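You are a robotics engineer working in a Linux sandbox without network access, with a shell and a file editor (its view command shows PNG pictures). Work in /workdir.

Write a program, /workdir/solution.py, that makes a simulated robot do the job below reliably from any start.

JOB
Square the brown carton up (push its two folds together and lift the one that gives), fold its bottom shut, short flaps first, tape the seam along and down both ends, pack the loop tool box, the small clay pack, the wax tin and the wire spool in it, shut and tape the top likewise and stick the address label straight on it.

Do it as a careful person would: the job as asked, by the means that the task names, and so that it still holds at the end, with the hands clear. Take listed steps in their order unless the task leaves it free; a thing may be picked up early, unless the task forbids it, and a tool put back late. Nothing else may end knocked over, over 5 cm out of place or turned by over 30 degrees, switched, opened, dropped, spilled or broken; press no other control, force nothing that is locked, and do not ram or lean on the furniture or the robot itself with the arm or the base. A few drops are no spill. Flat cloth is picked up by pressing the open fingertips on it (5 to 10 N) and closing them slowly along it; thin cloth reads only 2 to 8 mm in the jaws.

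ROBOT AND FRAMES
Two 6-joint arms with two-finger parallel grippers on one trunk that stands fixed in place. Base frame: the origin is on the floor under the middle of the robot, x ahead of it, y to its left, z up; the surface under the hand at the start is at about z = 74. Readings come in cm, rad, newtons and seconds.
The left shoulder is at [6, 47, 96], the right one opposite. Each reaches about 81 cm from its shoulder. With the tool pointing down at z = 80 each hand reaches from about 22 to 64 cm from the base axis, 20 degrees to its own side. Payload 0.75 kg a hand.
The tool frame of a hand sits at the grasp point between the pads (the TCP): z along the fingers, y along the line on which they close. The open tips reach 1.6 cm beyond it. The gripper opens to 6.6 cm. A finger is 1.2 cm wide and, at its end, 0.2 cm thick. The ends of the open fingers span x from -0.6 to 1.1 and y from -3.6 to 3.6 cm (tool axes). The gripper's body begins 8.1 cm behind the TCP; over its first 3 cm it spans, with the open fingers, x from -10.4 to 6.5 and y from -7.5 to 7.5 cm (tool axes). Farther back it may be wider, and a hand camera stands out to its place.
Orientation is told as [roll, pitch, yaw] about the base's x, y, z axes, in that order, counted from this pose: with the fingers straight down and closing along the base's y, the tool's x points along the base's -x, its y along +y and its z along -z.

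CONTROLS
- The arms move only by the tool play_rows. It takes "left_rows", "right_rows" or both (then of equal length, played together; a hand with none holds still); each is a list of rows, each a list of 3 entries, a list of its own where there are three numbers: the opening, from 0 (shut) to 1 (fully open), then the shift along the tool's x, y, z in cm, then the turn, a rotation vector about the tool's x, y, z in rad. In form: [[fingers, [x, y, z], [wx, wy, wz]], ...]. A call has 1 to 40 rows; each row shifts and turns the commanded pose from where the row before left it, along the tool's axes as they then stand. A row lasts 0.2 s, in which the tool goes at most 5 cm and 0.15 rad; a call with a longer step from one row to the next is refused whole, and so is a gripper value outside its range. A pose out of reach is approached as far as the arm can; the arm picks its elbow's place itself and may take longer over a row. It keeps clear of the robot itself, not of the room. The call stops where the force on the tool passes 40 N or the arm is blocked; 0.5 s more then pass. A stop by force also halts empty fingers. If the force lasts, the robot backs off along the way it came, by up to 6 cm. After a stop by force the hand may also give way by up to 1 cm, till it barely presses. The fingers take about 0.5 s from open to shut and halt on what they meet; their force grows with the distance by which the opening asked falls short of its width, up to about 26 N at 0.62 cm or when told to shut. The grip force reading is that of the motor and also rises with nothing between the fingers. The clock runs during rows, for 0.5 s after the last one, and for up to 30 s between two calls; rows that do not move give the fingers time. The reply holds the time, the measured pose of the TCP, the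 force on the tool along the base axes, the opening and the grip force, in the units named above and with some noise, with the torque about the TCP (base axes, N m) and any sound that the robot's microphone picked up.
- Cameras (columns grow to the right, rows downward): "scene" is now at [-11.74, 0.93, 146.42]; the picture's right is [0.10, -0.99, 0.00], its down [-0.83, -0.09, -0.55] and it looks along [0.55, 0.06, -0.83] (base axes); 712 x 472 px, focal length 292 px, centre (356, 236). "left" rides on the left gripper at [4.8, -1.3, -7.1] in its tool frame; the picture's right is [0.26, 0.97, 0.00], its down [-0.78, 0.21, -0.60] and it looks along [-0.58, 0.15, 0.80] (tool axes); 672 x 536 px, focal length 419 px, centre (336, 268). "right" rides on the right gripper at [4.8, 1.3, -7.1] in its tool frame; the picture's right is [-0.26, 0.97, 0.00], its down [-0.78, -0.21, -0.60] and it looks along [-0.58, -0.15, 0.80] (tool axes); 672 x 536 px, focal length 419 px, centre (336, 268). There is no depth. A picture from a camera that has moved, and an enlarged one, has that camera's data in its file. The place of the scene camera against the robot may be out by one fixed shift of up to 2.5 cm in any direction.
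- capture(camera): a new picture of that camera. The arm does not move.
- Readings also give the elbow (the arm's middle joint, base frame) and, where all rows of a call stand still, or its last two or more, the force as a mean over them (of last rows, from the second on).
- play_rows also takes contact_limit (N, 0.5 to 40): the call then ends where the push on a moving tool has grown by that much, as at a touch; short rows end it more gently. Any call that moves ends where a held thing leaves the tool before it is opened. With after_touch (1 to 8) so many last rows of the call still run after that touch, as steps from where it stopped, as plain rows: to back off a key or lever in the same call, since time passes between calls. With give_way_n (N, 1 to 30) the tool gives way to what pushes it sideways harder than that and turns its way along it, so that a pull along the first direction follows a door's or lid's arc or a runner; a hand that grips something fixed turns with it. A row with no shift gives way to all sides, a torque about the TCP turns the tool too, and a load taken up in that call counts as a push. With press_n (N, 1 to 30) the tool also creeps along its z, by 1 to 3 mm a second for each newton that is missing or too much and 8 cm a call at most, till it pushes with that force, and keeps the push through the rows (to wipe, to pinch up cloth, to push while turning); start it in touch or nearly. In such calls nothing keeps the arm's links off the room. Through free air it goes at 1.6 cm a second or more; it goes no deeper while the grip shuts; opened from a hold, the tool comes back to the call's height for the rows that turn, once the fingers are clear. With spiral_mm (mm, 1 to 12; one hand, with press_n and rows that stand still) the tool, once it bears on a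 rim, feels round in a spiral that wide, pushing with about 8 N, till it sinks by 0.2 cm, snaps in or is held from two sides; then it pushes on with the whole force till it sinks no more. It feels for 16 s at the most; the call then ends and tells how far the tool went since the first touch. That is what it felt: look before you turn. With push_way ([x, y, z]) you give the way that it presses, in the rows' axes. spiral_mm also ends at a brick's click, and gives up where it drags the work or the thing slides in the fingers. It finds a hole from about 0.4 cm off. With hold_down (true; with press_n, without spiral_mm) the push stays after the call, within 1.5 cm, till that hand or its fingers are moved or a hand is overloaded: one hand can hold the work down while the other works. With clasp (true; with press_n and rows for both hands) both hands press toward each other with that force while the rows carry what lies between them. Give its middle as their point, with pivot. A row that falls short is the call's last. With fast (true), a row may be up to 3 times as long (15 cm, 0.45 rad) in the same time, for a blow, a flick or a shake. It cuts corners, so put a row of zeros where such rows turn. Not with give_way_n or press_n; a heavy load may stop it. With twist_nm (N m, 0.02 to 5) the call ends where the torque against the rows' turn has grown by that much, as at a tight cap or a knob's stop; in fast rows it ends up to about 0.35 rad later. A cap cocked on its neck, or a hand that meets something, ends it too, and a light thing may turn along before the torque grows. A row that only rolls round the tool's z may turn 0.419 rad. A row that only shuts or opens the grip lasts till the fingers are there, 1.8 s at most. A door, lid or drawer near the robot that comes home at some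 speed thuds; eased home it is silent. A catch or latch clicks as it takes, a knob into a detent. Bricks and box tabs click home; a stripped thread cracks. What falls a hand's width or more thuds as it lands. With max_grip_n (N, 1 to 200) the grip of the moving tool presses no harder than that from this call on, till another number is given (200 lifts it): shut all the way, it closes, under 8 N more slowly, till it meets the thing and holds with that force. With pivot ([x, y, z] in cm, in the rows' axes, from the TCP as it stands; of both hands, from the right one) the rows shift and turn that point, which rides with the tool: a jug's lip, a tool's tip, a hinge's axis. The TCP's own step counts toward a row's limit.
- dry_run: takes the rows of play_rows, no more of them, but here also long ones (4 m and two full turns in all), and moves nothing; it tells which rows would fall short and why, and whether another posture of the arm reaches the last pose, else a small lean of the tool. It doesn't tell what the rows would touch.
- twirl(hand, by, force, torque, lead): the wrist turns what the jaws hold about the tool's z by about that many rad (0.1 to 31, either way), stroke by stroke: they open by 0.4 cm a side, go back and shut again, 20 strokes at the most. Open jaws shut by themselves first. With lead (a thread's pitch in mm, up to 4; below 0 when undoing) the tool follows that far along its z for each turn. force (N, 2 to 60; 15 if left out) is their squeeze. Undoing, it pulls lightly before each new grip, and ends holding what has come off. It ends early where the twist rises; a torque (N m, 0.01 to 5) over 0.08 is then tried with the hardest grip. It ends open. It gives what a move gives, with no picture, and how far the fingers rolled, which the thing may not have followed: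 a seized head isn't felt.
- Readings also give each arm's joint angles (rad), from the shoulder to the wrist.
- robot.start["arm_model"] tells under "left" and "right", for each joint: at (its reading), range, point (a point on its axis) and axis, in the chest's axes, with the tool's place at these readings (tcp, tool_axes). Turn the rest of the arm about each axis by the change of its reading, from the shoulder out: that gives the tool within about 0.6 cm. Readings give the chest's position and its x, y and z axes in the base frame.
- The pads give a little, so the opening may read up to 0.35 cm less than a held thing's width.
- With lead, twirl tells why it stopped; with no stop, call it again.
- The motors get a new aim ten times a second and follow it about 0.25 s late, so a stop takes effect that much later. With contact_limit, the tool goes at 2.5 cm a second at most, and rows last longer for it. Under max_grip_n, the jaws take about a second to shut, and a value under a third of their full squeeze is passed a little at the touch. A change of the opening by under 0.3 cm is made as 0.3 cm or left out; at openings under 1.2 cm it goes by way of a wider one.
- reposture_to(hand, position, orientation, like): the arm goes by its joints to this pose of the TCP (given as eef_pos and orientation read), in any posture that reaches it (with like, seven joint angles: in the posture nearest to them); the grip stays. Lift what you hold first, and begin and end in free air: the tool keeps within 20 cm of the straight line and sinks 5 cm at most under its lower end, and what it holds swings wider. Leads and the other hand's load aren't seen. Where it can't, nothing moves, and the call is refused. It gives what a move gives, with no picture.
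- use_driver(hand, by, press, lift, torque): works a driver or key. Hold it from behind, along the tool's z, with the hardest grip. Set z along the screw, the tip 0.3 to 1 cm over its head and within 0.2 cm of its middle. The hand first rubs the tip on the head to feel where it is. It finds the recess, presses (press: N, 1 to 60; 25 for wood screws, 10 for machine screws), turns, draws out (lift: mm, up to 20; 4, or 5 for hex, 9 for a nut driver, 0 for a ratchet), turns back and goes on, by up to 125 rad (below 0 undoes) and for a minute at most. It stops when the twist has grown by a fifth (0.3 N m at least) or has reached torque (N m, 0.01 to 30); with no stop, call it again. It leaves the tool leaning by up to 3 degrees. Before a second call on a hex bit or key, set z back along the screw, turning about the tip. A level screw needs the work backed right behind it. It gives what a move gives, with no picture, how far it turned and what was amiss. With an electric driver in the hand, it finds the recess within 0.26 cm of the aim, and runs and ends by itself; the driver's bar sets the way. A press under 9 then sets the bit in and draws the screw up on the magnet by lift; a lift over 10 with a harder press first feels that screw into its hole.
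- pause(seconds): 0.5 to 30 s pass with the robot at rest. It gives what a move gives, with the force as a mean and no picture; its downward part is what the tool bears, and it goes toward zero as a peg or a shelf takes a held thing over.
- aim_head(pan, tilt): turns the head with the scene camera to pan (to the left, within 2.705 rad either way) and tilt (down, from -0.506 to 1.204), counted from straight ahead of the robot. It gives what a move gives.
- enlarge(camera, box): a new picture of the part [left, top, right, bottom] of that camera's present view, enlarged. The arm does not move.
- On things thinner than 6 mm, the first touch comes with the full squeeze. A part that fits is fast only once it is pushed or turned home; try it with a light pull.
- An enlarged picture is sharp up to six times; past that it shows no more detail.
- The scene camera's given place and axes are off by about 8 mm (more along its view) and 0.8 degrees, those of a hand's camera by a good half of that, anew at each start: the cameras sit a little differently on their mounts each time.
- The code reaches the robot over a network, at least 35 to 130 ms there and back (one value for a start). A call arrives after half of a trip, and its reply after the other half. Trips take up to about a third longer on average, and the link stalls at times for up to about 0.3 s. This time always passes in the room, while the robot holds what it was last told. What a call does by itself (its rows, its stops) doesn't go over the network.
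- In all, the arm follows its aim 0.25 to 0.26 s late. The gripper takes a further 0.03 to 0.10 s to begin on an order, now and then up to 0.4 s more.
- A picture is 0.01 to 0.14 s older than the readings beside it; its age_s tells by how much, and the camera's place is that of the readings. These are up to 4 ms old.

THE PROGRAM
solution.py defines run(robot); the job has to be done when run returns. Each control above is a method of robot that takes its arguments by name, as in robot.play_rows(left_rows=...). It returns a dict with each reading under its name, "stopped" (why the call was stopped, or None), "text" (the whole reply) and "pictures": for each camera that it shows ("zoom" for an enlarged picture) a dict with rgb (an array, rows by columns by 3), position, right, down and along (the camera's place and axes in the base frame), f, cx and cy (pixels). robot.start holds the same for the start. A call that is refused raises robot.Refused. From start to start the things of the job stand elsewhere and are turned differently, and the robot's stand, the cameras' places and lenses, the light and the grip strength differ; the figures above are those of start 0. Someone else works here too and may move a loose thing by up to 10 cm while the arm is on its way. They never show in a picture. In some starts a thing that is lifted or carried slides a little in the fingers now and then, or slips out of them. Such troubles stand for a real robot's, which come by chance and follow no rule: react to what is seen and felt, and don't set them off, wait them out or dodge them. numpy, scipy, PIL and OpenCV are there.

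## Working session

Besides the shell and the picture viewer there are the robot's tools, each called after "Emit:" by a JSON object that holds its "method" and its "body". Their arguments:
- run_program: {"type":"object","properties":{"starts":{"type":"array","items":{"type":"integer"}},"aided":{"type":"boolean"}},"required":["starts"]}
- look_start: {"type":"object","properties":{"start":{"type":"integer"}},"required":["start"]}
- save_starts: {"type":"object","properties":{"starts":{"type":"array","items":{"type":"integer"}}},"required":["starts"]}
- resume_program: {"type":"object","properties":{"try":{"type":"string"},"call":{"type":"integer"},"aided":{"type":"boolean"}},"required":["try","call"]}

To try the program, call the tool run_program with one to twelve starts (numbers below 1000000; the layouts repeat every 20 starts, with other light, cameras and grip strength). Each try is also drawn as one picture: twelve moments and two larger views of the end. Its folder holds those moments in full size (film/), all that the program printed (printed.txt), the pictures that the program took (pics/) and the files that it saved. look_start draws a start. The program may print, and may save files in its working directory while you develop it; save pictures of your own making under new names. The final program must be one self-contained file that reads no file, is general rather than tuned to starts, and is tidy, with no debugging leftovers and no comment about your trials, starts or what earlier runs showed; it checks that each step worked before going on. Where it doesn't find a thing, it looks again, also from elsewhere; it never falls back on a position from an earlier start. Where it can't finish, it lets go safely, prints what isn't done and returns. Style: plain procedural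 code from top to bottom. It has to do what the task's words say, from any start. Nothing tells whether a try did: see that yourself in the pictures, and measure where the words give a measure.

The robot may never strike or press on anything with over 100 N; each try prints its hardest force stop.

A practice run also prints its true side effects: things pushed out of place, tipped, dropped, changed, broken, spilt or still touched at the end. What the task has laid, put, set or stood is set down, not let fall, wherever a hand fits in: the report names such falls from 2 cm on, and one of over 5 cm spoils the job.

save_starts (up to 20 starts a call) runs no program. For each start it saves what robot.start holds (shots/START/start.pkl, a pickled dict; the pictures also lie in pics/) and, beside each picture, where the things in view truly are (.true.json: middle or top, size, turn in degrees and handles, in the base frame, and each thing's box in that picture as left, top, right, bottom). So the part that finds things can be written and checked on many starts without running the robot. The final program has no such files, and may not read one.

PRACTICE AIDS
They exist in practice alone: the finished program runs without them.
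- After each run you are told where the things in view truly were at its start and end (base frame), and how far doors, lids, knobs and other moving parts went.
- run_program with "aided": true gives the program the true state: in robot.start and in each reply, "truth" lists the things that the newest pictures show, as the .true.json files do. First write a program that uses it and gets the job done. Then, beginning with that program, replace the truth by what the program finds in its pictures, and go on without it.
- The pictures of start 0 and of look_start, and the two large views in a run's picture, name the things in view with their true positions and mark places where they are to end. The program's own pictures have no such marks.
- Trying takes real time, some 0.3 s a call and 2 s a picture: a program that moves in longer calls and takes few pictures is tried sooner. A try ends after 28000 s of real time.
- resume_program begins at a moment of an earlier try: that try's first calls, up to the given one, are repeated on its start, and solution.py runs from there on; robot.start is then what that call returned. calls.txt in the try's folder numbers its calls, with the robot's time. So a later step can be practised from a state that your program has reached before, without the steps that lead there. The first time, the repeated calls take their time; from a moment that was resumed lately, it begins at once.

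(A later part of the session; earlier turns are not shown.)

```bash
cd /workdir && wc -l dev/*.py && cat dev/motion.py
```

```text
   239 dev/back.py
     9 dev/base0.py
    35 dev/dbg.py
   102 dev/exp_close.py
    49 dev/exp_gun1.py
    33 dev/exp_sq1.py
    56 dev/exp_stand.py
    87 dev/exp_tape.py
    68 dev/exp_tape1.py
    51 dev/exp_tape2.py
    47 dev/fake.py
    63 dev/fitflat.py
    43 dev/fitjoint.py
    22 dev/fitk.py
   373 dev/front.py
    55 dev/hooks.py
   530 dev/job.py
    41 dev/kin.py
    34 dev/layouts.py
    34 dev/lib0.py
    70 dev/mock.py
   332 dev/motion.py
   161 dev/motion_old.py
   190 dev/see2.py
    20 dev/t1.py
    28 dev/t2.py
    16 dev/t3.py
    17 dev/tfit.py
    21 dev/tools.py
    12 dev/tthings.py
   521 dev/vision.py
  3359 total
import re
from contextlib import suppress
from functools import partial
from itertools import product

import cv2
import numpy as np
from scipy.ndimage import map_coordinates
from scipy.optimize import least_squares
from scipy.spatial.transform import Rotation as Rot

HANDS = ('left', 'right')
TABLE = 74.0
UP = np.array([0.0, 0.0, 1.0])
DOWN = np.diag([-1.0, 1.0, -1.0])
SHOULDER = {'left': np.array([6.0, 47.0, 96.0]), 'right': np.array([6.0, -47.0, 96.0])}
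PARK = {'left': np.array([25.0, 55.0, 110.0]), 'right': np.array([25.0, -55.0, 110.0])}
SIGN = {'left': -1, 'right': 1}
Q_LOW = np.array([-3.054, -1.815, 0.035, -3.054, -1.8326, -3.054])
Q_HIGH = np.array([3.054, 1.2217, 3.1067, 3.054, 2.199, 3.054])
HAND_LENGTH = 19.97
TIP = np.array([0.25, 0.0, 1.56])
STIFFNESS = np.array([140.0, 290.0, 450.0, 65.0, 180.0, 20.0])
SAG = np.radians([0.0, 0.19, 0.075, 0.55, 0.25, 0.0])
FRICTION = np.radians([0.17, 0.35, 0.25, 0.26, 0.22, 0.18])
LOAD_FRICTION = np.radians([0.0, 0.085, 0.06, 0.0, 0.0, 0.0])
S = {}


class Mishap(Exception):
    """Something did not go as planned; the step may be tried again."""


# ---------------------------------------------------------------- geometry

def first(row):
    return row[0]


def vec(*v):
    return np.array(v, float)


def unit(v):
    return np.asarray(v, float) / np.linalg.norm(v)


def turn(v):
    return Rot.from_rotvec(np.asarray(v, float)).as_matrix()


def rotvec(R):
    return Rot.from_matrix(R).as_rotvec()


def cos_sin(degrees):
    return np.cos(np.radians(degrees)), np.sin(np.radians(degrees))


def rx(degrees):
    c, s = cos_sin(degrees)
    return np.array([[1, 0, 0], [0, c, -s], [0, s, c]])


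def ry(degrees):
    c, s = cos_sin(degrees)
    return np.array([[c, 0, s], [0, 1, 0], [-s, 0, c]])


def rz(degrees):
    c, s = cos_sin(degrees)
    return np.array([[c, -s, 0], [s, c, 0], [0, 0, 1]])


def axes(z, x=None, y=None):
    """The rotation with the given z axis whose x (or y) axis is nearest to the given one."""
    z = unit(z)
    if x is None:
        x = np.cross(y, z)
    x = unit(np.asarray(x, float) - z * np.dot(x, z))
    return np.stack([x, np.cross(z, x), z], 1)


# ---------------------------------------------------------------- the arms

def links(hand, q):
    """Joint axes, elbow, wrist and the tool's axes."""
    s, d = SIGN[hand], np.degrees(q)
    upper = rz(s * d[0]) @ ry(d[1])
    fore = upper @ ry(d[2])
    rolled = fore @ rz(s * d[3])
    R = rolled @ ry(d[4]) @ rz(s * d[5])
    elbow = SHOULDER[hand] + upper @ vec(6, 0, 30)
    hinges = np.array([s * UP, upper[:, 1], upper[:, 1], s * fore[:, 2], rolled[:, 1], s * R[:, 2]])
    return hinges, elbow, elbow + 30 * fore[:, 2], R


def fk(hand, q):
    _, _, wrist, R = links(hand, q)
    return wrist + HAND_LENGTH * R[:, 2], R


def ik(hand, p, R, flip=1):
    """Joint angles for a pose, with the wrist bent to the side given by flip."""
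    s = SIGN[hand]
    w = np.asarray(p) - HAND_LENGTH * R[:, 2] - SHOULDER[hand]
    upper, kink = np.hypot(6, 30), np.arctan2(6, 30)
    c = np.clip((w @ w - upper ** 2 - 900) / (60 * upper), -1, 1)
    bend = np.arccos(c)
    q0 = np.arctan2(w[1], w[0])
    q1 = np.arctan2(np.hypot(w[0], w[1]), w[2]) - np.arctan2(30 * np.sin(bend), upper + 30 * c) - kink
    M = (rz(np.degrees(q0)) @ ry(np.degrees(q1 + bend + kink))).T @ R
    return vec(s * q0, q1, bend + kink, s * np.arctan2(flip * M[1, 2], flip * M[0, 2]),
               flip * np.arccos(np.clip(M[2, 2], -1, 1)), s * np.arctan2(flip * M[2, 1], -flip * M[2, 0]))


def slack(q):
    """How far a posture is from the joints' ends, the stretched arm and the straight wrist."""
    return min((q - Q_LOW).min(), (Q_HIGH - q).min(), q[2] - 0.45, abs(q[4]) - 0.15, 2.0 - q[4])


def ease(hand, path, flip=1):
    """The least slack along a path; below zero also where the wrist would have to spin round."""
    q = np.array([ik(hand, *point[:2], flip) for point in path])
    return min(min(slack(a) for a in q), 1 - np.abs(np.diff(q, axis=0)).max(initial=0))


def leverage(hand, q, point):
    """Rows: the torque in N m at each joint for 1 N at the point."""
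    hinges, elbow, wrist, _ = links(hand, q)
    roots = np.array([SHOULDER[hand], SHOULDER[hand], elbow, elbow, wrist, wrist])
    return np.cross(hinges, point - roots) / 100


def weight(hand, q):
    """The torque of the arm's own weight at each joint."""
    _, elbow, wrist, R = links(hand, q)
    parts = ((2, 7.8, 0.35 * SHOULDER[hand] + 0.65 * elbow), (3, 2.9, 0.6 * elbow + 0.4 * wrist),
             (4, 3.9, 0.2 * elbow + 0.8 * wrist), (6, 7.8, wrist + R @ vec(-1, 0, 9)))
    return -sum(load * leverage(hand, q, centre)[:, 2] * (np.arange(6) < last) for last, load, centre in parts)


def note(reply):
    S['read'].update({key: value for key, value in reply.items() if key != 'pictures'})
    return reply


def read_pose(hand):
    r = S['read']
    return np.array(r[hand + '_eef_pos']), Rot.from_euler('xyz', r[hand + '_orientation']).as_matrix() @ DOWN


def read_joints(hand):
    return np.delete(S['read'][hand + '_joint angles'], 2)


def joints(hand):
    return read_joints(hand) + S[hand]['offset']


def pose(hand):
    return fk(hand, joints(hand))


def tip(hand):
    p, R = pose(hand)
    return p + R @ TIP


def width(hand):
    return S['read'][hand + '_width']


def begin(robot):
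    S.clear()
    S.update(read={}, heard=[], things={}, stance='lying')
    note(robot.start)
    for hand in HANDS:
        S[hand] = dict(offset=np.zeros(6), mount=np.zeros(6), grip=1.0)
        hold(hand, None)
        anchor(robot, hand)
        rest(hand)


def hold(hand, name, least=0):
    """Notes what a hand holds, and the width under which it has been lost."""
    S[hand].update(holds=name, least=least, load=None, contact=TIP)


def rest(hand):
    """Takes the place where the arm stands for its aim."""
    arm = S[hand]
    arm.update(aim=pose(hand), q=joints(hand), way=np.zeros(6), trim=np.zeros(6), push=np.zeros(3), strain=np.zeros(6),
               goal=(*arm['sent'], arm['grip']))


def command(hand, q):
    """The pose to ask for so that the soft, rubbing joints come to rest at q, bearing their load and pushing as wanted."""
    arm = S[hand]
    p, R = fk(hand, q)
    strain = leverage(hand, q, p + R @ arm['contact']) @ arm['push'] / STIFFNESS
    if arm['load'] is not None:
        strain += arm['load'][0] * leverage(hand, q, p + R @ arm['load'][1])[:, 2] / STIFFNESS
    arm.update(way=np.clip(arm['way'] + (q - arm['q'] + strain - arm['strain']) / 0.004, -1, 1), q=q, strain=strain)
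    torque = weight(hand, q)
    lead = arm['way'] * (FRICTION + LOAD_FRICTION * np.abs(torque)) - SAG * torque + strain + arm['trim']
    return fk(hand, q - arm['offset'] + lead)


def rebend(robot, hand, p, R, flip):
    """Goes to a pose high in free air, with the wrist bent to the given side."""
    arm, q = S[hand], ik(hand, p, R, flip) - S[hand]['offset']
    arm['sent'] = fk(hand, q)
    note(robot.reposture_to(hand=hand, position=arm['sent'][0].tolist(), like=np.insert(q, 2, 0).tolist(),
                            orientation=Rot.from_matrix(arm['sent'][1] @ DOWN.T).as_euler('xyz').tolist()))
    rest(hand)


def swing(robot, hand, p, R):
    """Goes to a pose by the joints, through free air, never below the straight line."""
    arm = S[hand]
    start, goal = arm['q'], ik(hand, p, R, np.sign(arm['q'][4]))
    low, path = arm['aim'][0][2], []
    for t in np.linspace(0, 1, 2 + int(np.abs((goal - start) * vec(2, 2, 1.5, 1, 1, 1)).max() / 0.12))[1:]:
        place, facing = fk(hand, start + (goal - start) * t)
        place[2] = max(place[2], low + (p[2] - low) * t)
        path.append((place, facing))
    arm['trim'] = np.zeros(6)
    play(robot, {hand: path})


def park(robot, *hands):
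    for hand in hands:
        if S[hand]['q'][4] < 0:
            rebend(robot, hand, PARK[hand], DOWN, 1)
        swing(robot, hand, PARK[hand], DOWN)


def line(a, b, step=2.0, angle=0.1, count=None):
    w = rotvec(a[1].T @ b[1])
    if count is None:
        count = int(max(1, np.ceil(np.linalg.norm(b[0] - a[0]) / step), np.ceil(np.linalg.norm(w) / angle)))
    return [(a[0] + (b[0] - a[0]) * t, a[1] @ turn(w * t)) for t in np.arange(1, count + 1) / count]


def play(robot, paths, **options):
    """Leads the hands along lists of poses, in step with each other; a pose may carry an opening and a push."""
    hands, goals = tuple(paths) if options else HANDS, []
    for k in range(max(len(path) for path in paths.values())):
        for hand, path in paths.items():
            arm, point = S[hand], path[min(k, len(path) - 1)]
            arm.update(zip(('aim', 'grip', 'push'), (point[:2], *point[2:])))
            arm['goal'] = (*command(hand, ik(hand, *arm['aim'], np.sign(arm['q'][4]))), float(np.clip(arm['grip'], 0, 1)))
        goals.append({hand: S[hand]['goal'] for hand in hands})
    while goals:
        goals = goals[send(robot, goals, **options):]
        for hand in HANDS:
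            if width(hand) < S[hand]['least']:
                lost = S[hand]['holds']
                hold(hand, None)
                raise Mishap(f'the {lost} is not in the {hand} hand')


def send(robot, goals, **options):
    """Plays as many goals as fit into one call and tells how many were reached."""
    trail, reached = {hand: [S[hand]['sent']] for hand in goals[0]}, []
    for k, goal in enumerate(goals):
        pieces = max(len(line(trail[hand][-1], goal[hand], 4.8, 0.145)) for hand in trail)
        reached += [k] * (pieces - 1) + [k + 1]
        for hand in trail:
            trail[hand] += [(p, R, goal[hand][2]) for p, R in line(trail[hand][-1], goal[hand], count=pieces)]
    rows = {hand + '_rows': [[b[2], (a[1].T @ (b[0] - a[0])).tolist(), rotvec(a[1].T @ b[1]).tolist()]
                             for a, b in zip(poses, poses[1:41])] for hand, poses in trail.items()}
    reply = note(robot.play_rows(**rows, **options))
    why, last = reply['stopped'], min(40, len(reached))
    S['heard'] += re.findall(r'\w+', ' '.join(re.findall(r'heard:(.*)', reply['text'])))
    for hand in trail:
        S[hand]['sent'] = read_pose(hand) if why else trail[hand][last][:2]
    if why:
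        row = re.search(r'row (\d+)', why)
        if not (row and 'left the tool' in why):
            raise Mishap(why)
        return min(reached[min(int(row[1]), last) - 1], len(goals) - 1)
    for hand in re.findall(r'(left|right) hand out of reach', reply['text']):
        anchor(robot, hand)
        if hand in trail and np.linalg.norm(S[hand]['sent'][0] - trail[hand][last][0]) > 3.5:
            raise Mishap(f'a pose is out of reach of the {hand} hand')
    return reached[last - 1]


def anchor(robot, hand):
    """Makes the commanded pose known again by sending the arm to where it stands."""
    r, S[hand]['sent'] = S['read'], read_pose(hand)
    try:
        note(robot.reposture_to(hand=hand, position=list(r[hand + '_eef_pos']), orientation=list(r[hand + '_orientation']),
                                like=list(r[hand + '_joint angles'])))
    except robot.Refused:
        pass


def move(robot, hand, p, R=None, step=2.0):
    play(robot, {hand: line(S[hand]['aim'], (p, S[hand]['aim'][1] if R is None else R), step)})


def shift(robot, hand, d, step=2.0):
    move(robot, hand, S[hand]['aim'][0] + d, step=step)


def grip(robot, hand, opening, rows=2, **options):
    S[hand]['grip'] = opening
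    play(robot, {hand: [S[hand]['aim']] * rows}, **options)


def press(robot, hand, push, rows=6):
    """Changes the force with which a hand pushes where it stands."""
    arm = S[hand]
    play(robot, {hand: [(*arm['aim'], arm['grip'], f) for f in np.linspace(arm['push'], push, rows + 1)[1:]]})


def settle(robot, *hands, within=0.15, times=3):
    """Trims the commands till the hands stand at their aims."""
    for _ in range(times):
        off = [h for h in hands if within < np.linalg.norm(pose(h)[0] - S[h]['aim'][0]) < 4]
        if not off:
            break
        for hand in off:
            arm = S[hand]
            error = arm['q'] - joints(hand)
            worth = np.abs(error) > 0.0015
            arm['way'] = np.where(worth, np.sign(error), arm['way'])
            arm['trim'] = arm['trim'] + error * worth
        play(robot, {hand: [S[hand]['aim']] * 2 for hand in off})
```

```bash
cd /workdir && cat dev/job.py
```

```text
from vision import *

SIDE = {'left': 1, 'right': -1}
LEFT = vec(0, 1, 0)
AJAR, HOLD, SEAM = 0.12, 18, 22.7
LONG_FLAP = {'left': NEAR, 'right': FAR}
BODY = (((-2.5, 2.5), (-7.5, 7.5), (-11, -7.8)), ((-10.4, -2), (-2.3, 2.3), (-13, -7.5)), ((2, 6.5), (-3, 3), (-11, -7.3)),
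        ((-2.5, 2.5), (-3, 3), (-20, -11)))


# ---------------------------------------------------------------- poses and small moves

def lattice(*ranges, spacing=2.5):
    return np.stack(np.meshgrid(*[np.linspace(a, b, 1 + int(np.ceil((b - a) / spacing))) for a, b in ranges]), -1).reshape(-1, 3)


BODY_POINTS = np.vstack([lattice(*part) for part in BODY])


def hull(p, R, opening):
    """Points all over a hand."""
    fingers = [(0.25 + x * (0.85 + 0.05 * k), side * (3.3 * opening + y * (0.3 + 0.2 * k)), 1.56 - k)
               for k in range(0, 9, 2) for x in (-1, 1) for side in (-1, 1) for y in (0, 1)]
    return p + np.vstack([BODY_POINTS, fingers]) @ R.T


def placed(points, place):
    return points @ rz(place[2]).T + vec(*place[:2], TABLE)


def at(point, R, *opening):
    """The pose that puts the fingertips at a point."""
    return (point - R @ TIP, R, *opening)


def leaning(toward, degrees, x):
    """The tool pointing down, with its wrist leant toward a side."""
    c, s = cos_sin(degrees)
    return axes(-s * np.asarray(toward) - c * UP, x=x)


def through(keys, count=5):
    """Points on the straight lines from key to key."""
    return [point for a, b in zip(keys, keys[1:]) for point in np.linspace(a, b, count + 1)[1:]]


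def approach(robot, hand, p, R, opening, by):
    """Comes to a pose from a point a little off it."""
    S[hand]['grip'] = opening
    swing(robot, hand, p + by, R)
    move(robot, hand, p, step=1.5)
    settle(robot, hand)


def withdraw(robot, hand, back, up):
    shift(robot, hand, up * UP - back * S[hand]['aim'][1][:, 2])


def let_go(robot, hand):
    hold(hand, None)
    grip(robot, hand, 0.5, 3)
    withdraw(robot, hand, 7, 1)


def pinch_flap(robot, hand):
    hold(hand, 'flap', 0.1)
    grip(robot, hand, 0, 4)
    DEBUG(None, 'width', hand)
    if width(hand) > 0.75:
        raise Mishap(f'the {hand} hand has more than a flap in it')


# ---------------------------------------------------------------- looking round
# A box is the middle of the carton's upper hinges, the direction along its seam to the left and that across it, away from the robot.

def look_for(robot, name, find, places):
    """Seeks a thing round each of some places (x, y, radius): from the head, then from a hand held high near by."""
    park(robot, *HANDS)
    for x, y, radius in places:
        if find(close_up(robot, vec(x, y, TABLE + 2), radius + 6), (x, y), radius):
            return
    for x, y, radius in places:
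        hand = 'left' if y > -12 else 'right'
        swing(robot, hand, vec(np.clip(x - 18, 24, 40), y + 4 * SIDE[hand], 108), DOWN)
        shot = take(robot, hand)
        park(robot, hand)
        if find(shot, (x, y), radius):
            return
    raise Mishap(f'the {name} was not found')


def box_at(place):
    u = rz(place[YAW]) @ LEFT
    return vec(place[X], place[Y], TABLE + WALL + (FLAP if S['stance'] == 'on flaps' else 0.2)), u, np.cross(u, UP)


def find_carton(shot, shifts, free):
    """Fits the carton, starting at some shifts from where it was, with the named flaps at any angle."""
    fits = [fit_carton(shot, S['carton'] + np.r_[shift, np.zeros(6)], S['stance'], (X, Y, YAW, SKEW, *free)) for shift in shifts]
    state, edges, brown = max(fits, key=lambda fit: fit[1] + 0.3 * fit[2])
    DEBUG(None, 'carton', state, edges, brown, shot)
    found = edges > 0.4 and brown > 0.5 and np.linalg.norm((state - S['carton'])[:2]) < 20
    if found:
        S['carton'], S['things']['carton'] = state, (*state[:3], 23, 23, 0, 17.5)
    return found


def glance_at_carton(robot, *free):
    """Looks for the carton where it was, with the hands as they stand."""
    standing = S['stance'] == 'on flaps'
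    return find_carton(close_up(robot, vec(*S['carton'][:2], TABLE + 9 + 6 * standing), 19 + 2 * standing), [(0, 0)], free)


def look_at_carton(robot, *free):
    park(robot, *HANDS)
    if not glance_at_carton(robot, *free):
        look_for(robot, 'carton', lambda shot, *_: find_carton(shot, [(0, 0), *6 * CORNERS], free), [(*S['carton'][:2] + vec(6, 0), 26)])
    return box_at(S['carton'])


def check_carton(robot, *free):
    if not glance_at_carton(robot, *free):
        raise Mishap('the carton is not as it should be')
    return box_at(S['carton'])


# ---------------------------------------------------------------- shutting an end

ALL_FLAPS = (NEAR, FAR, LEFT_END, RIGHT_END)


def on_long_flap(hand, box, along, angle, tilt=None, gap=0):
    """The pose with the jaws astride a long flap: the near one for the left hand, the far one for the right.

    Angles count inward from upright; with a gap, the inner finger lies on the flap."""
    (c, u, w), k = box, SIDE[hand]
    flap, tool = (np.array(cos_sin(a)) @ [UP, k * w] for a in (angle, angle if tilt is None else tilt))
    R = axes(-np.array(cos_sin(30 if hand == 'left' else 48)) @ [tool, k * u], x=u)
    point = c - k * HALF_WIDTH * w + along * k * u + (4.5 + 0.3 * gap) * flap
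    return at(point - gap / 2 * R[:, 1] * np.sign(k * w @ R[:, 1]), R, gap / 6.6)


def pinch_long_flaps(robot, along, *hands):
    box = box_at(S['carton'])
    for hand in hands:
        p, R, _ = on_long_flap(hand, box, along, S['carton'][LONG_FLAP[hand]])
        approach(robot, hand, p, R, 0.6, -8 * R[:, 2])
        pinch_flap(robot, hand)


def bend_long_flaps(robot, place, along, angle):
    """Pinches both long flaps, carries the carton to a place by them, bends them alike and eases them back."""
    pinch_long_flaps(robot, along, *HANDS)
    start, goal = {hand: S['carton'][LONG_FLAP[hand]] for hand in HANDS}, box_at(place)
    boxes = [box_at(S['carton'][:3] + t * (place - S['carton'][:3])) + np.outer((min(1, 4 * t, 4 - 4 * t), 0, 0), 0.7 * UP)
             for t in np.linspace(0, 1, 13)[1:]]
    S['carton'][:LEFT_END] = *place, 0, 0.4 * angle, 0.4 * angle
    play(robot, {hand: [on_long_flap(hand, box, along, start[hand]) for box in boxes] for hand in HANDS})
    keys = [(angle, angle, 0)] if angle > -30 else [(-28, -28, 0), (-30, -28, 3.5), (angle, -28, 3.5)]
    play(robot, {hand: [on_long_flap(hand, goal, along, *key) for key in through([(start[hand], start[hand], 0)] + keys, 12)]
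                 for hand in HANDS})
    note(robot.pause(seconds=4))
    keys = [keys[-1], (0.45 * angle, 0.45 * angle, keys[-1][2])]
    play(robot, {hand: [on_long_flap(hand, goal, along, *key) for key in through(keys, 8)] for hand in HANDS})


def over_short_hinge(hand, box, inward, height, lean, gap):
    """The pose that puts the inner fingertip at a place measured from the hinge of the hand's short flap."""
    (c, u, w), k = box, SIDE[hand]
    if hand == 'right' and S.get('variant'):
        lean = max(lean, 20)
    R = leaning(k * u, lean, k * w)
    point = c + k * (HALF_LENGTH - inward) * u + (height - 0.4) * UP - (3.2 if hand == 'left' else 5) * w
    return at(point + gap / 2 * R[:, 1] * np.sign(k * u @ R[:, 1]), R, gap / 6.6)


def nip_short_flap(robot, hand, box):
    """Pushes a short flap in next to the near wall, then nips it against its wall so that it will stay level."""
    keys = [(-2.4, 5.8, 25, 6.6), (0, 5.9, 25, 6.6), (3.5, 5, 25, 6.6), (5.4, 2.9, 18, 6.6), (5.5, -0.9, 14, 6.6),
            (4.7, -2.1, 14, 5.8), (3.2, -2.8, 14, 4.2), (1.3, -2.8, 14, 1.35)]
    approach(robot, hand, *over_short_hinge(hand, box, *keys[0]), 6 * UP + SIDE[hand] * box[1])
    for i, j in ((0, 2), (2, 4), (4, 6), (6, 7)):
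        play(robot, {hand: [over_short_hinge(hand, box, *key) for key in through(keys[i:j + 1])]})
        DEBUG(robot, f'nip {j}', hand, quiet=j != 6)


def fold_short_flaps(robot):
    """With the long flaps flared and the near one held, folds the right short flap; that hand then holds the carton for the left one."""
    box = look_at_carton(robot, *ALL_FLAPS)
    if S['stance'] == 'on bottom' and S['carton'][[NEAR, FAR]].max() < -8:
        pinch_long_flaps(robot, 4.5, 'left')
    else:
        bend_long_flaps(robot, S['station'], 4.5, -28)
        let_go(robot, 'right')
        box = box_at(S['station'])
    nip_short_flap(robot, 'right', box)
    let_go(robot, 'left')
    park(robot, 'left')
    S['carton'][RIGHT_END] = 150
    box = check_carton(robot)
    nip_short_flap(robot, 'left', box)
    note(robot.pause(seconds=10))
    keys = [(1.3, -2.8, 14, 1.35), (3, -2, 14, 4.2), (3, 2, 14, 4.6), (1, 9, 14, 4.6)]
    play(robot, {hand: [over_short_hinge(hand, box, *key) for key in through(keys)] for hand in HANDS})
    S['carton'][LEFT_END:] = 85
    look_at_carton(robot, *ALL_FLAPS)
    return S['carton'][LEFT_END:].min() > 76


def press_long_flaps(robot, box):
    """Pushes both half-shut long flaps down at once, so that the carton stays where it is, and no harder than they need."""
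    c, u, w = box

    def arc(hand, angle, push):
        k, (cos, sin) = SIDE[hand], cos_sin(angle)
        r = np.interp(angle, [0, 90], [6.2, 5.2])
        point = c - k * (HALF_WIDTH - r * sin + cos) * w + (r * cos + 0.6 * sin) * UP
        return *at(point, leaning(k * u, 40, -k * u)), AJAR, push * (k * cos * w - sin * UP)

    for hand in HANDS:
        approach(robot, hand, *arc(hand, 8, 0)[:3], 6 * UP - 3 * SIDE[hand] * w)
    play(robot, {hand: [arc(hand, *key) for key in through([(8, 0), (45, 3), (70, 4.5), (92, 5)], 8)] for hand in HANDS})
    note(robot.pause(seconds=6))
    play(robot, {hand: [arc(hand, *key) for key in through([(92, 5), (60, 0), (30, 0)])] for hand in HANDS})
    for hand in HANDS:
        withdraw(robot, hand, 5, 4)


def fold_long_flaps(robot):
    """Creases the long flaps till they rest so far shut that one hand can hold both down."""
    box = look_at_carton(robot, NEAR, FAR)
    if S['carton'][[NEAR, FAR]].min() < 14:
        bend_long_flaps(robot, S['station'], 6.5, 50)
        for hand in HANDS:
            let_go(robot, hand)
        box = look_at_carton(robot, NEAR, FAR)
    press_long_flaps(robot, box)
    S['carton'][[NEAR, FAR]] = 52
    look_at_carton(robot, NEAR, FAR)
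    return S['carton'][[NEAR, FAR]].min() > 38


# ---------------------------------------------------------------- moving the shut carton

def clasp(hand, place, rolled, slant, askew, gap, push=0, lift=0):
    """The pose of a hand on its end wall, for the carton rolled toward the robot by an angle from standing on its flaps.

    Both right fingertips bear on their wall and turn the carton; the left ones are a pivot."""
    u, k, (cos, sin) = rz(place[2]) @ LEFT, SIDE[hand], cos_sin(rolled)
    opening, side = np.array([(sin, -cos), (cos, sin)]) @ [np.cross(u, UP), UP]
    middle = vec(*place[:2], TABLE + 8.7 * abs(cos) + 7.85 * sin + lift) - (3.7 if slant else 1.1) * opening + 2.8 * side
    x = -np.array(cos_sin(slant)) @ [opening, side]
    R = leaning(u, 48, -u) if hand == 'left' else axes(u - np.radians(askew) * side - 0.1 * x[2] * x, x=x)
    return *at(middle + k * (SEAM / 2 + gap + 0.55 * (k > 0)) * u, R), 1 if k < 0 else AJAR, -k * push * u


def carry_by_ends(robot, angle):
    """Clasps the carton by its ends and takes it to the station, close above the table, rolling it by an angle on the way."""
    start = {'on flaps': 0, 'lying': 90, 'on bottom': 180}[S['stance']]
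    place, goal = beyond(S['carton'], 3.9 * (start == 90)), beyond(S['station'], 3 * (start + angle == 90))
    slant, askew = 55 * (start == 0), S['carton'][SKEW] * (-1 if start == 180 else 1)

    def holding(hand, share, *key):
        return clasp(hand, place + share * (goal - place), start + share * angle, slant, askew, *key)

    for hand in HANDS:
        approach(robot, hand, *holding(hand, 0, 2)[:3], 8 * UP + SIDE[hand] * box_at(place)[1])
    for keys, count in (([(0, 2, 0, 0), (0, -0.2, 0, 0), (0, -0.2, 11, 0)], 6),
                        ([(0, -0.2, 11, 0), (0.11, -0.2, 11, 1), (0.5, -0.2, 11, 1), (0.89, -0.2, 11, 1), (1, -0.2, 11, 0)], 7),
                        ([(1, -0.2, 11, 0), (1, 0, 0, 0), (1, 2, 0, 0)], 5)):
        play(robot, {hand: [holding(hand, *key) for key in through(keys, count)] for hand in HANDS})
        DEBUG(robot, 'clasp', *HANDS, quiet=count != 7)
    play(robot, {hand: line(S[hand]['aim'], (S[hand]['aim'][0] + 8 * UP, S[hand]['aim'][1])) for hand in HANDS})


def bring_to_station(robot, *free):
    box = look_at_carton(robot, *free)
    if (np.abs(S['carton'][:3] - S['station']) > vec(2, 1.3, 4)).any():
        carry_by_ends(robot, 0)
        S['carton'][:3] = S['station']
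        box = look_at_carton(robot, *free)
    return box


def find_stance(robot, *guesses):
    """Takes the best fitting of some guesses: the stance, how far beyond the station, and the angle of the flaps."""
    park(robot, *HANDS)
    shot = close_up(robot, vec(*S['station'][:2], TABLE + 9), 24)
    fits = [(*fit_carton(shot, vec(*beyond(S['station'], ahead), 0, *[flaps] * 4), stance, (X, Y, YAW)), stance)
            for stance, ahead, flaps in guesses]
    DEBUG(robot, 'note', 'stances', [100 * (fit[1] + 0.3 * fit[2]) for fit in fits])
    S['carton'], _, _, S['stance'] = max(fits, key=lambda fit: fit[1] + 0.3 * fit[2])
    look_at_carton(robot)


def turn_over(robot):
    """Rolls the carton from its open flaps onto its side, and from there onto its taped bottom."""
    find_stance(robot, ('on flaps', 0, 90), ('lying', -1, 90), ('on bottom', 0, 0))
    if S['stance'] != 'on bottom':
        carry_by_ends(robot, 90)
    return S['stance'] == 'on bottom'


# ---------------------------------------------------------------- taping
# The gun's axes: x up its handle, y toward its roll, z across it. The hand grips the handle at a slant to them.

ROLLER, ROLL, GUN_LOAD = vec(-18.5, -3.17, 0.8), vec(-8.5, 2.8, -0.7), (3.8, vec(-9.1, 1.4, -2.3))
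SLANT = ry(12)


def gun_facing(yaw, pitch, lean):
    c, s = cos_sin(lean)
    return rz(yaw) @ ry(pitch) @ axes([1, 0, 0], x=[0, s, c])


def gun_rising(place):
    """The way from the gun lying on its side to the gun held upright; the table bears it till it stands on its nose."""
    handle, yaw = vec(*place[:2], TABLE + 2.3), place[2]
    path = [(handle, rz(yaw) @ DOWN)]
    for turned, pitch, lean, dx, dy in through([(-90, 90, -90, 0, 0), (-63, 50, -75, 4, -1), (-40, 20, -42, 9, -1)], 10):
        R = gun_facing(yaw + turned, pitch, lean)
        z, p = R[2], handle + rz(yaw - 5) @ vec(dx, dy, 0)
        flat = vec(z[0], z[1], 0) / (np.hypot(z[0], z[1]) + 0.02)
        p[2] = TABLE + 0.2 - min((c - r * flat - 2.7 * np.sign(z[2]) * UP) @ z for c, r in ((ROLLER - 1.5 * UP, 1.9), (ROLL, 5.3)))
        path.append((p, R))
    return [(p, R @ SLANT) for p, R in path + [(path[-1][0] + vec(-3, 0, 14), gun_facing(-25, 5, -15))]]


def sight_gun(robot):
    """Brings the right hand over the gun, following it if it has been moved."""
    for _ in range(4):
        known, S['right']['grip'] = S['gun'], 0.8
        swing(robot, 'right', placed(vec(-7.3, 0, 17.3), known), rz(known[2]) @ DOWN)
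        if not find_gun(take(robot, 'right'), S['things']['roll'][:2], 12):
            break
        if np.linalg.norm((S['gun'] - known)[:2]) < 1.5:
            return
    raise Mishap('the tape gun is not where it was')


def take_gun(robot):
    sight_gun(robot)
    if 'gun home' not in S or np.linalg.norm((S['gun'] - S['gun home'])[:2]) > 4:
        S['gun home'] = S['gun']
    (p, R), *path, upright = gun_rising(S['gun'])
    approach(robot, 'right', p + 4 * UP, R, 0.8, 8 * UP)
    move(robot, 'right', p, step=1)
    hold('right', 'tape gun', 1.6)
    S['roller'] = ROLLER
    grip(robot, 'right', 0, 4)
    if width('right') > 2.9:
        hold('right', None)
        raise Mishap('the tape gun is not held by its handle')
    play(robot, {'right': path})
    S['right'].update(load=GUN_LOAD, contact=SLANT.T @ ROLLER)
    move(robot, 'right', *upright)


def lift_gun(robot, box):
    """Raises the gun and takes it back over the carton, where the left arm is not in its way."""
    along, _, height = roller_place(box, 0)
    keys = [(SEAM + 4.2, -4, 22), (SEAM + 5.2, 1, 10), (SEAM + 4.2, 7, 0)] if along > SEAM - 3 and height < 0 else [(along, 7.5, 0)]
    for key in (keys + [(0, 8, 0), (-8, 7, -15)]) * int(along > -6):
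        move(robot, 'right', *roller_pose(box, *key)[:2], step=1.5)


def return_gun(robot):
    *path, upright = gun_rising(S['gun home'])
    move(robot, 'right', *upright)
    move(robot, 'right', *path[-1])
    S['right'].update(load=None, contact=TIP)
    play(robot, {'right': path[::-1]})
    hold('right', None)
    grip(robot, 'right', 0.8, 3)
    shift(robot, 'right', 12 * UP)


def roller_pose(box, along, height, lean, ahead=0, down=0, twist=0):
    """The pose that puts the roller's axis at a place measured from the seam's right end, and its push ahead and down.

    Twist is the angle by which the hand is turned ahead of the gun, whose handle levers the jaws open under load."""
    c, u, w = box
    R = axes(w, x=np.array(cos_sin(lean)) @ [UP, u]) @ ry(-4)
    return c + (along - SEAM / 2) * u + (height + 0.2) * UP - R @ S['roller'], R @ rz(twist) @ SLANT, 0, ahead * u - down * UP


def pried():
    return np.clip(35 * (width('right') - S['handle'] - 0.03), 0, 25)


def roller_place(box, twist):
    """Where the roller is: along the seam, beside it and above it."""
    (c, u, w), (p, R) = box, pose('right')
    return np.array([u, w, UP]) @ (p + R @ SLANT.T @ rz(-twist) @ S['roller'] - c) + vec(SEAM / 2, 0, -0.2)


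def roll_on(robot, box, keys, count=5):
    """Leads the roller from key to key, offset by what the soft arm has been straying."""
    drift = S['drift'] @ [box[1], box[2], UP]
    play(robot, {'right': [(p + drift, *more) for p, *more in (roller_pose(box, *key) for key in through(keys, count))]})


def steer(robot, box, keys):
    """Leads the roller through the air, taking up its straying at each key."""
    for a, b in zip(keys, keys[1:]):
        roll_on(robot, box, [a, b])
        S['drift'] = np.clip(S['drift'] + 0.7 * (vec(b[0], 0, b[1]) - roller_place(box, 0)), -2.5, 2.5)
    DEBUG(robot, 'tape', vec(*b))


def roll(robot, box, start, end):
    """Rolls the pressed gun along the seam in short pieces that are steered by the readings."""
    stops = np.linspace(start, end, 1 + int(np.ceil((end - start) / 2.5)))
    for piece in zip(stops, stops[1:]):
        roll_on(robot, box, [(along, 1.25, 7, 0, 13, pried()) for along in piece])
        error = vec(piece[1], 0) - roller_place(box, pried())[:2]
        S['drift'][:2] = np.clip(S['drift'][:2] + 0.6 * error, -1.5, 1.5)
        if error[0] > 3.5:
            raise Mishap('the roller has snagged')
    DEBUG(robot, 'tape', vec(end, 1.25, 7))


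def hold_seam(robot, box):
    """Holds both long flaps down with the open left hand, one finger on each."""
    c, u, w = box
    R = leaning(u, 45, -u)
    path = [at(c + 6 * u + (5.3 * cos + 0.6) * UP, R, min(1, (HALF_WIDTH - 5.3 * sin - 0.2) / 3.3))
            for cos, sin in map(cos_sin, np.linspace(40, 90, 10))]
    approach(robot, 'left', *path[0], 3 * UP)
    play(robot, {'left': [(*point, -k * 0.8 * UP) for k, point in enumerate(path)]})
    press(robot, 'left', -HOLD * UP)
    if pose('left')[0][2] > path[-1][0][2] + 1.2:
        raise Mishap('the long flaps do not go down')


def hold_far_flap(robot, box):
    """Bears on the carton with the left hand, beside the seam."""
    c, u, w = box
    side = unit(w + u)
    approach(robot, 'left', *at(c + 5.5 * w + 7.5 * u + 1.8 * UP, leaning(side, 58, side)), 0.25, 7 * UP + 3 * u)
    shift(robot, 'left', -1.0 * UP, step=0.5)
    press(robot, 'left', -12 * UP)


def lift_left_hand(robot, way):
    press(robot, 'left', 0 * UP)
    shift(robot, 'left', 8.5 * UP + way)


def tape_right_wall(robot, box):
    """Lays tape up the right wall, takes it over the edge through the air and sets the roller down on the seam."""
    move(robot, 'right', *roller_pose(box, -3.2, -5.5, -32)[:2])
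    settle(robot, 'right')
    S.update(drift=np.zeros(3), handle=width('right'))
    S['right']['trim'] = np.zeros(6)
    steer(robot, box, [(-3.2, -5.5, -32), (-2.25, -4.5, -32), (-1.55, -4.5, -32)])
    S['drift'][0] = 0
    keys = [(-1.55, -4.5, -32, 0, 0, 0), (-1.25, -4.2, -32, 6, 0, 7), (-1.25, -2.1, -32, 6, 0, 11), (-1.25, 0, -32, 6, 0, 15),
            (-1.25, 3, -32, 3, 0, 15)]
    roll_on(robot, box, keys, 4)
    DEBUG(robot, 'tape', 'wall')
    S['drift'][2] = 0
    roll_on(robot, box, [keys[-1], (0, 3, -32, 0, 0, pried() / 2), (2.5, 2.8, -12, 0, 0, 0), (2.5, 2.8, 7, 0, 0, 0)])
    roll_on(robot, box, [(2.5, 2.8, 7, 0, 0, pried()), (2.5, 1.25, 7, 0, 13, pried())])
    DEBUG(robot, 'tape', 'down')


def tape_left_wall(robot, box):
    """Takes the tape round the left edge through the air, lays it down the wall and tips the gun back onto its blade."""
    wall, S['drift'][0] = SEAM + 1.25, 0
    lean = max([52] + [lean for lean in range(53, 63) if ease('right', [roller_pose(box, wall + 0.5, -5.2, lean)]) > 0.07])
    roll_on(robot, box, [(SEAM - 0.5, 1.25, 7, 0, 13), (SEAM + 0.3, 2, 18, 0, 0), (SEAM + 1.5, 1.6, 36, 0, 0)])
    steer(robot, box, [(SEAM + 1.5, 1.6, 36), (wall + 0.9, 0.3, 47), (wall + 0.7, -1.5, lean - 3), (wall + 0.5, -2, lean)])
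    press(robot, 'left', -HOLD * UP, 3)
    keys = [(wall + 0.5, -2, lean, 0, 0, 0), (wall, -2.4, lean, -5, 0, -5), (wall, -3.8, lean, -5, 0, -9), (wall, -5.2, lean, -5, 0, -13)]
    for aside, count in ((0, 4), (0, 2), (0.6, 3), (-1.2, 3)):
        S['drift'][1] += aside
        S['heard'].clear()
        roll_on(robot, box, keys, count)
        DEBUG(robot, 'tape', 'wall')
        if 'rip' in S['heard']:
            break
        roll_on(robot, box, [keys[-1], (wall + 0.7, -4.6, lean - 2, 0, 0, 0), keys[0]], 6)
    else:
        return
    roll_on(robot, box, [keys[-1], (wall + 0.1, -5.2, lean - 6, -3, 0, -10), (wall + 0.3, -5.2, 32, -2, 0, -8)], 8)


def is_taped(robot):
    """Looks along the seam from the head and at each end wall from a hand."""
    c, u, w = look_at_carton(robot)
    seen = [shows_tape(close_up(robot, c, 15), c + np.outer(np.linspace(-10, 10, 9), u) + 0.2 * UP, w)]
    for hand in HANDS:
        out = SIDE[hand] * u
        S[hand]['grip'] = 1
        swing(robot, hand, c + 21 * out + 6 * UP, leaning(out, 25, out))
        shot = take(robot, hand)
        seen.append(shows_tape(shot, c + SEAM / 2 * out - np.outer((2, 3, 4), UP), w))
        DEBUG(robot, 'picture', shot)
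        park(robot, hand)
    return all(seen)


def tape_seam(robot):
    if S['attempt']:
        look_for_gun(robot)
    hold_seam(robot, bring_to_station(robot, NEAR, FAR))
    S['carton'][NEAR:] = 90
    box = check_carton(robot)
    take_gun(robot)
    tape_right_wall(robot, box)
    roll(robot, box, 2.5, 9)
    S['roller'] = ROLLER - vec(np.clip(roller_place(box, pried())[2] - 1.6, -1, 1.5), 0, 0)
    lift_left_hand(robot, 5 * box[1])
    hold_far_flap(robot, box)
    roll(robot, box, 9, SEAM - 0.5)
    tape_left_wall(robot, box)
    lift_gun(robot, box)
    lift_left_hand(robot, box[2])
    park(robot, 'left')
    return_gun(robot)
    return is_taped(robot)


def look_for_gun(robot):
    last = [(*S['things']['roll'][:2], 14)] if 'roll' in S['things'] else []
    look_for(robot, 'tape gun', find_gun, last + [(53, -45, 13), (50, -45, 24)])


def DEBUG(robot, *a, **k): pass
```

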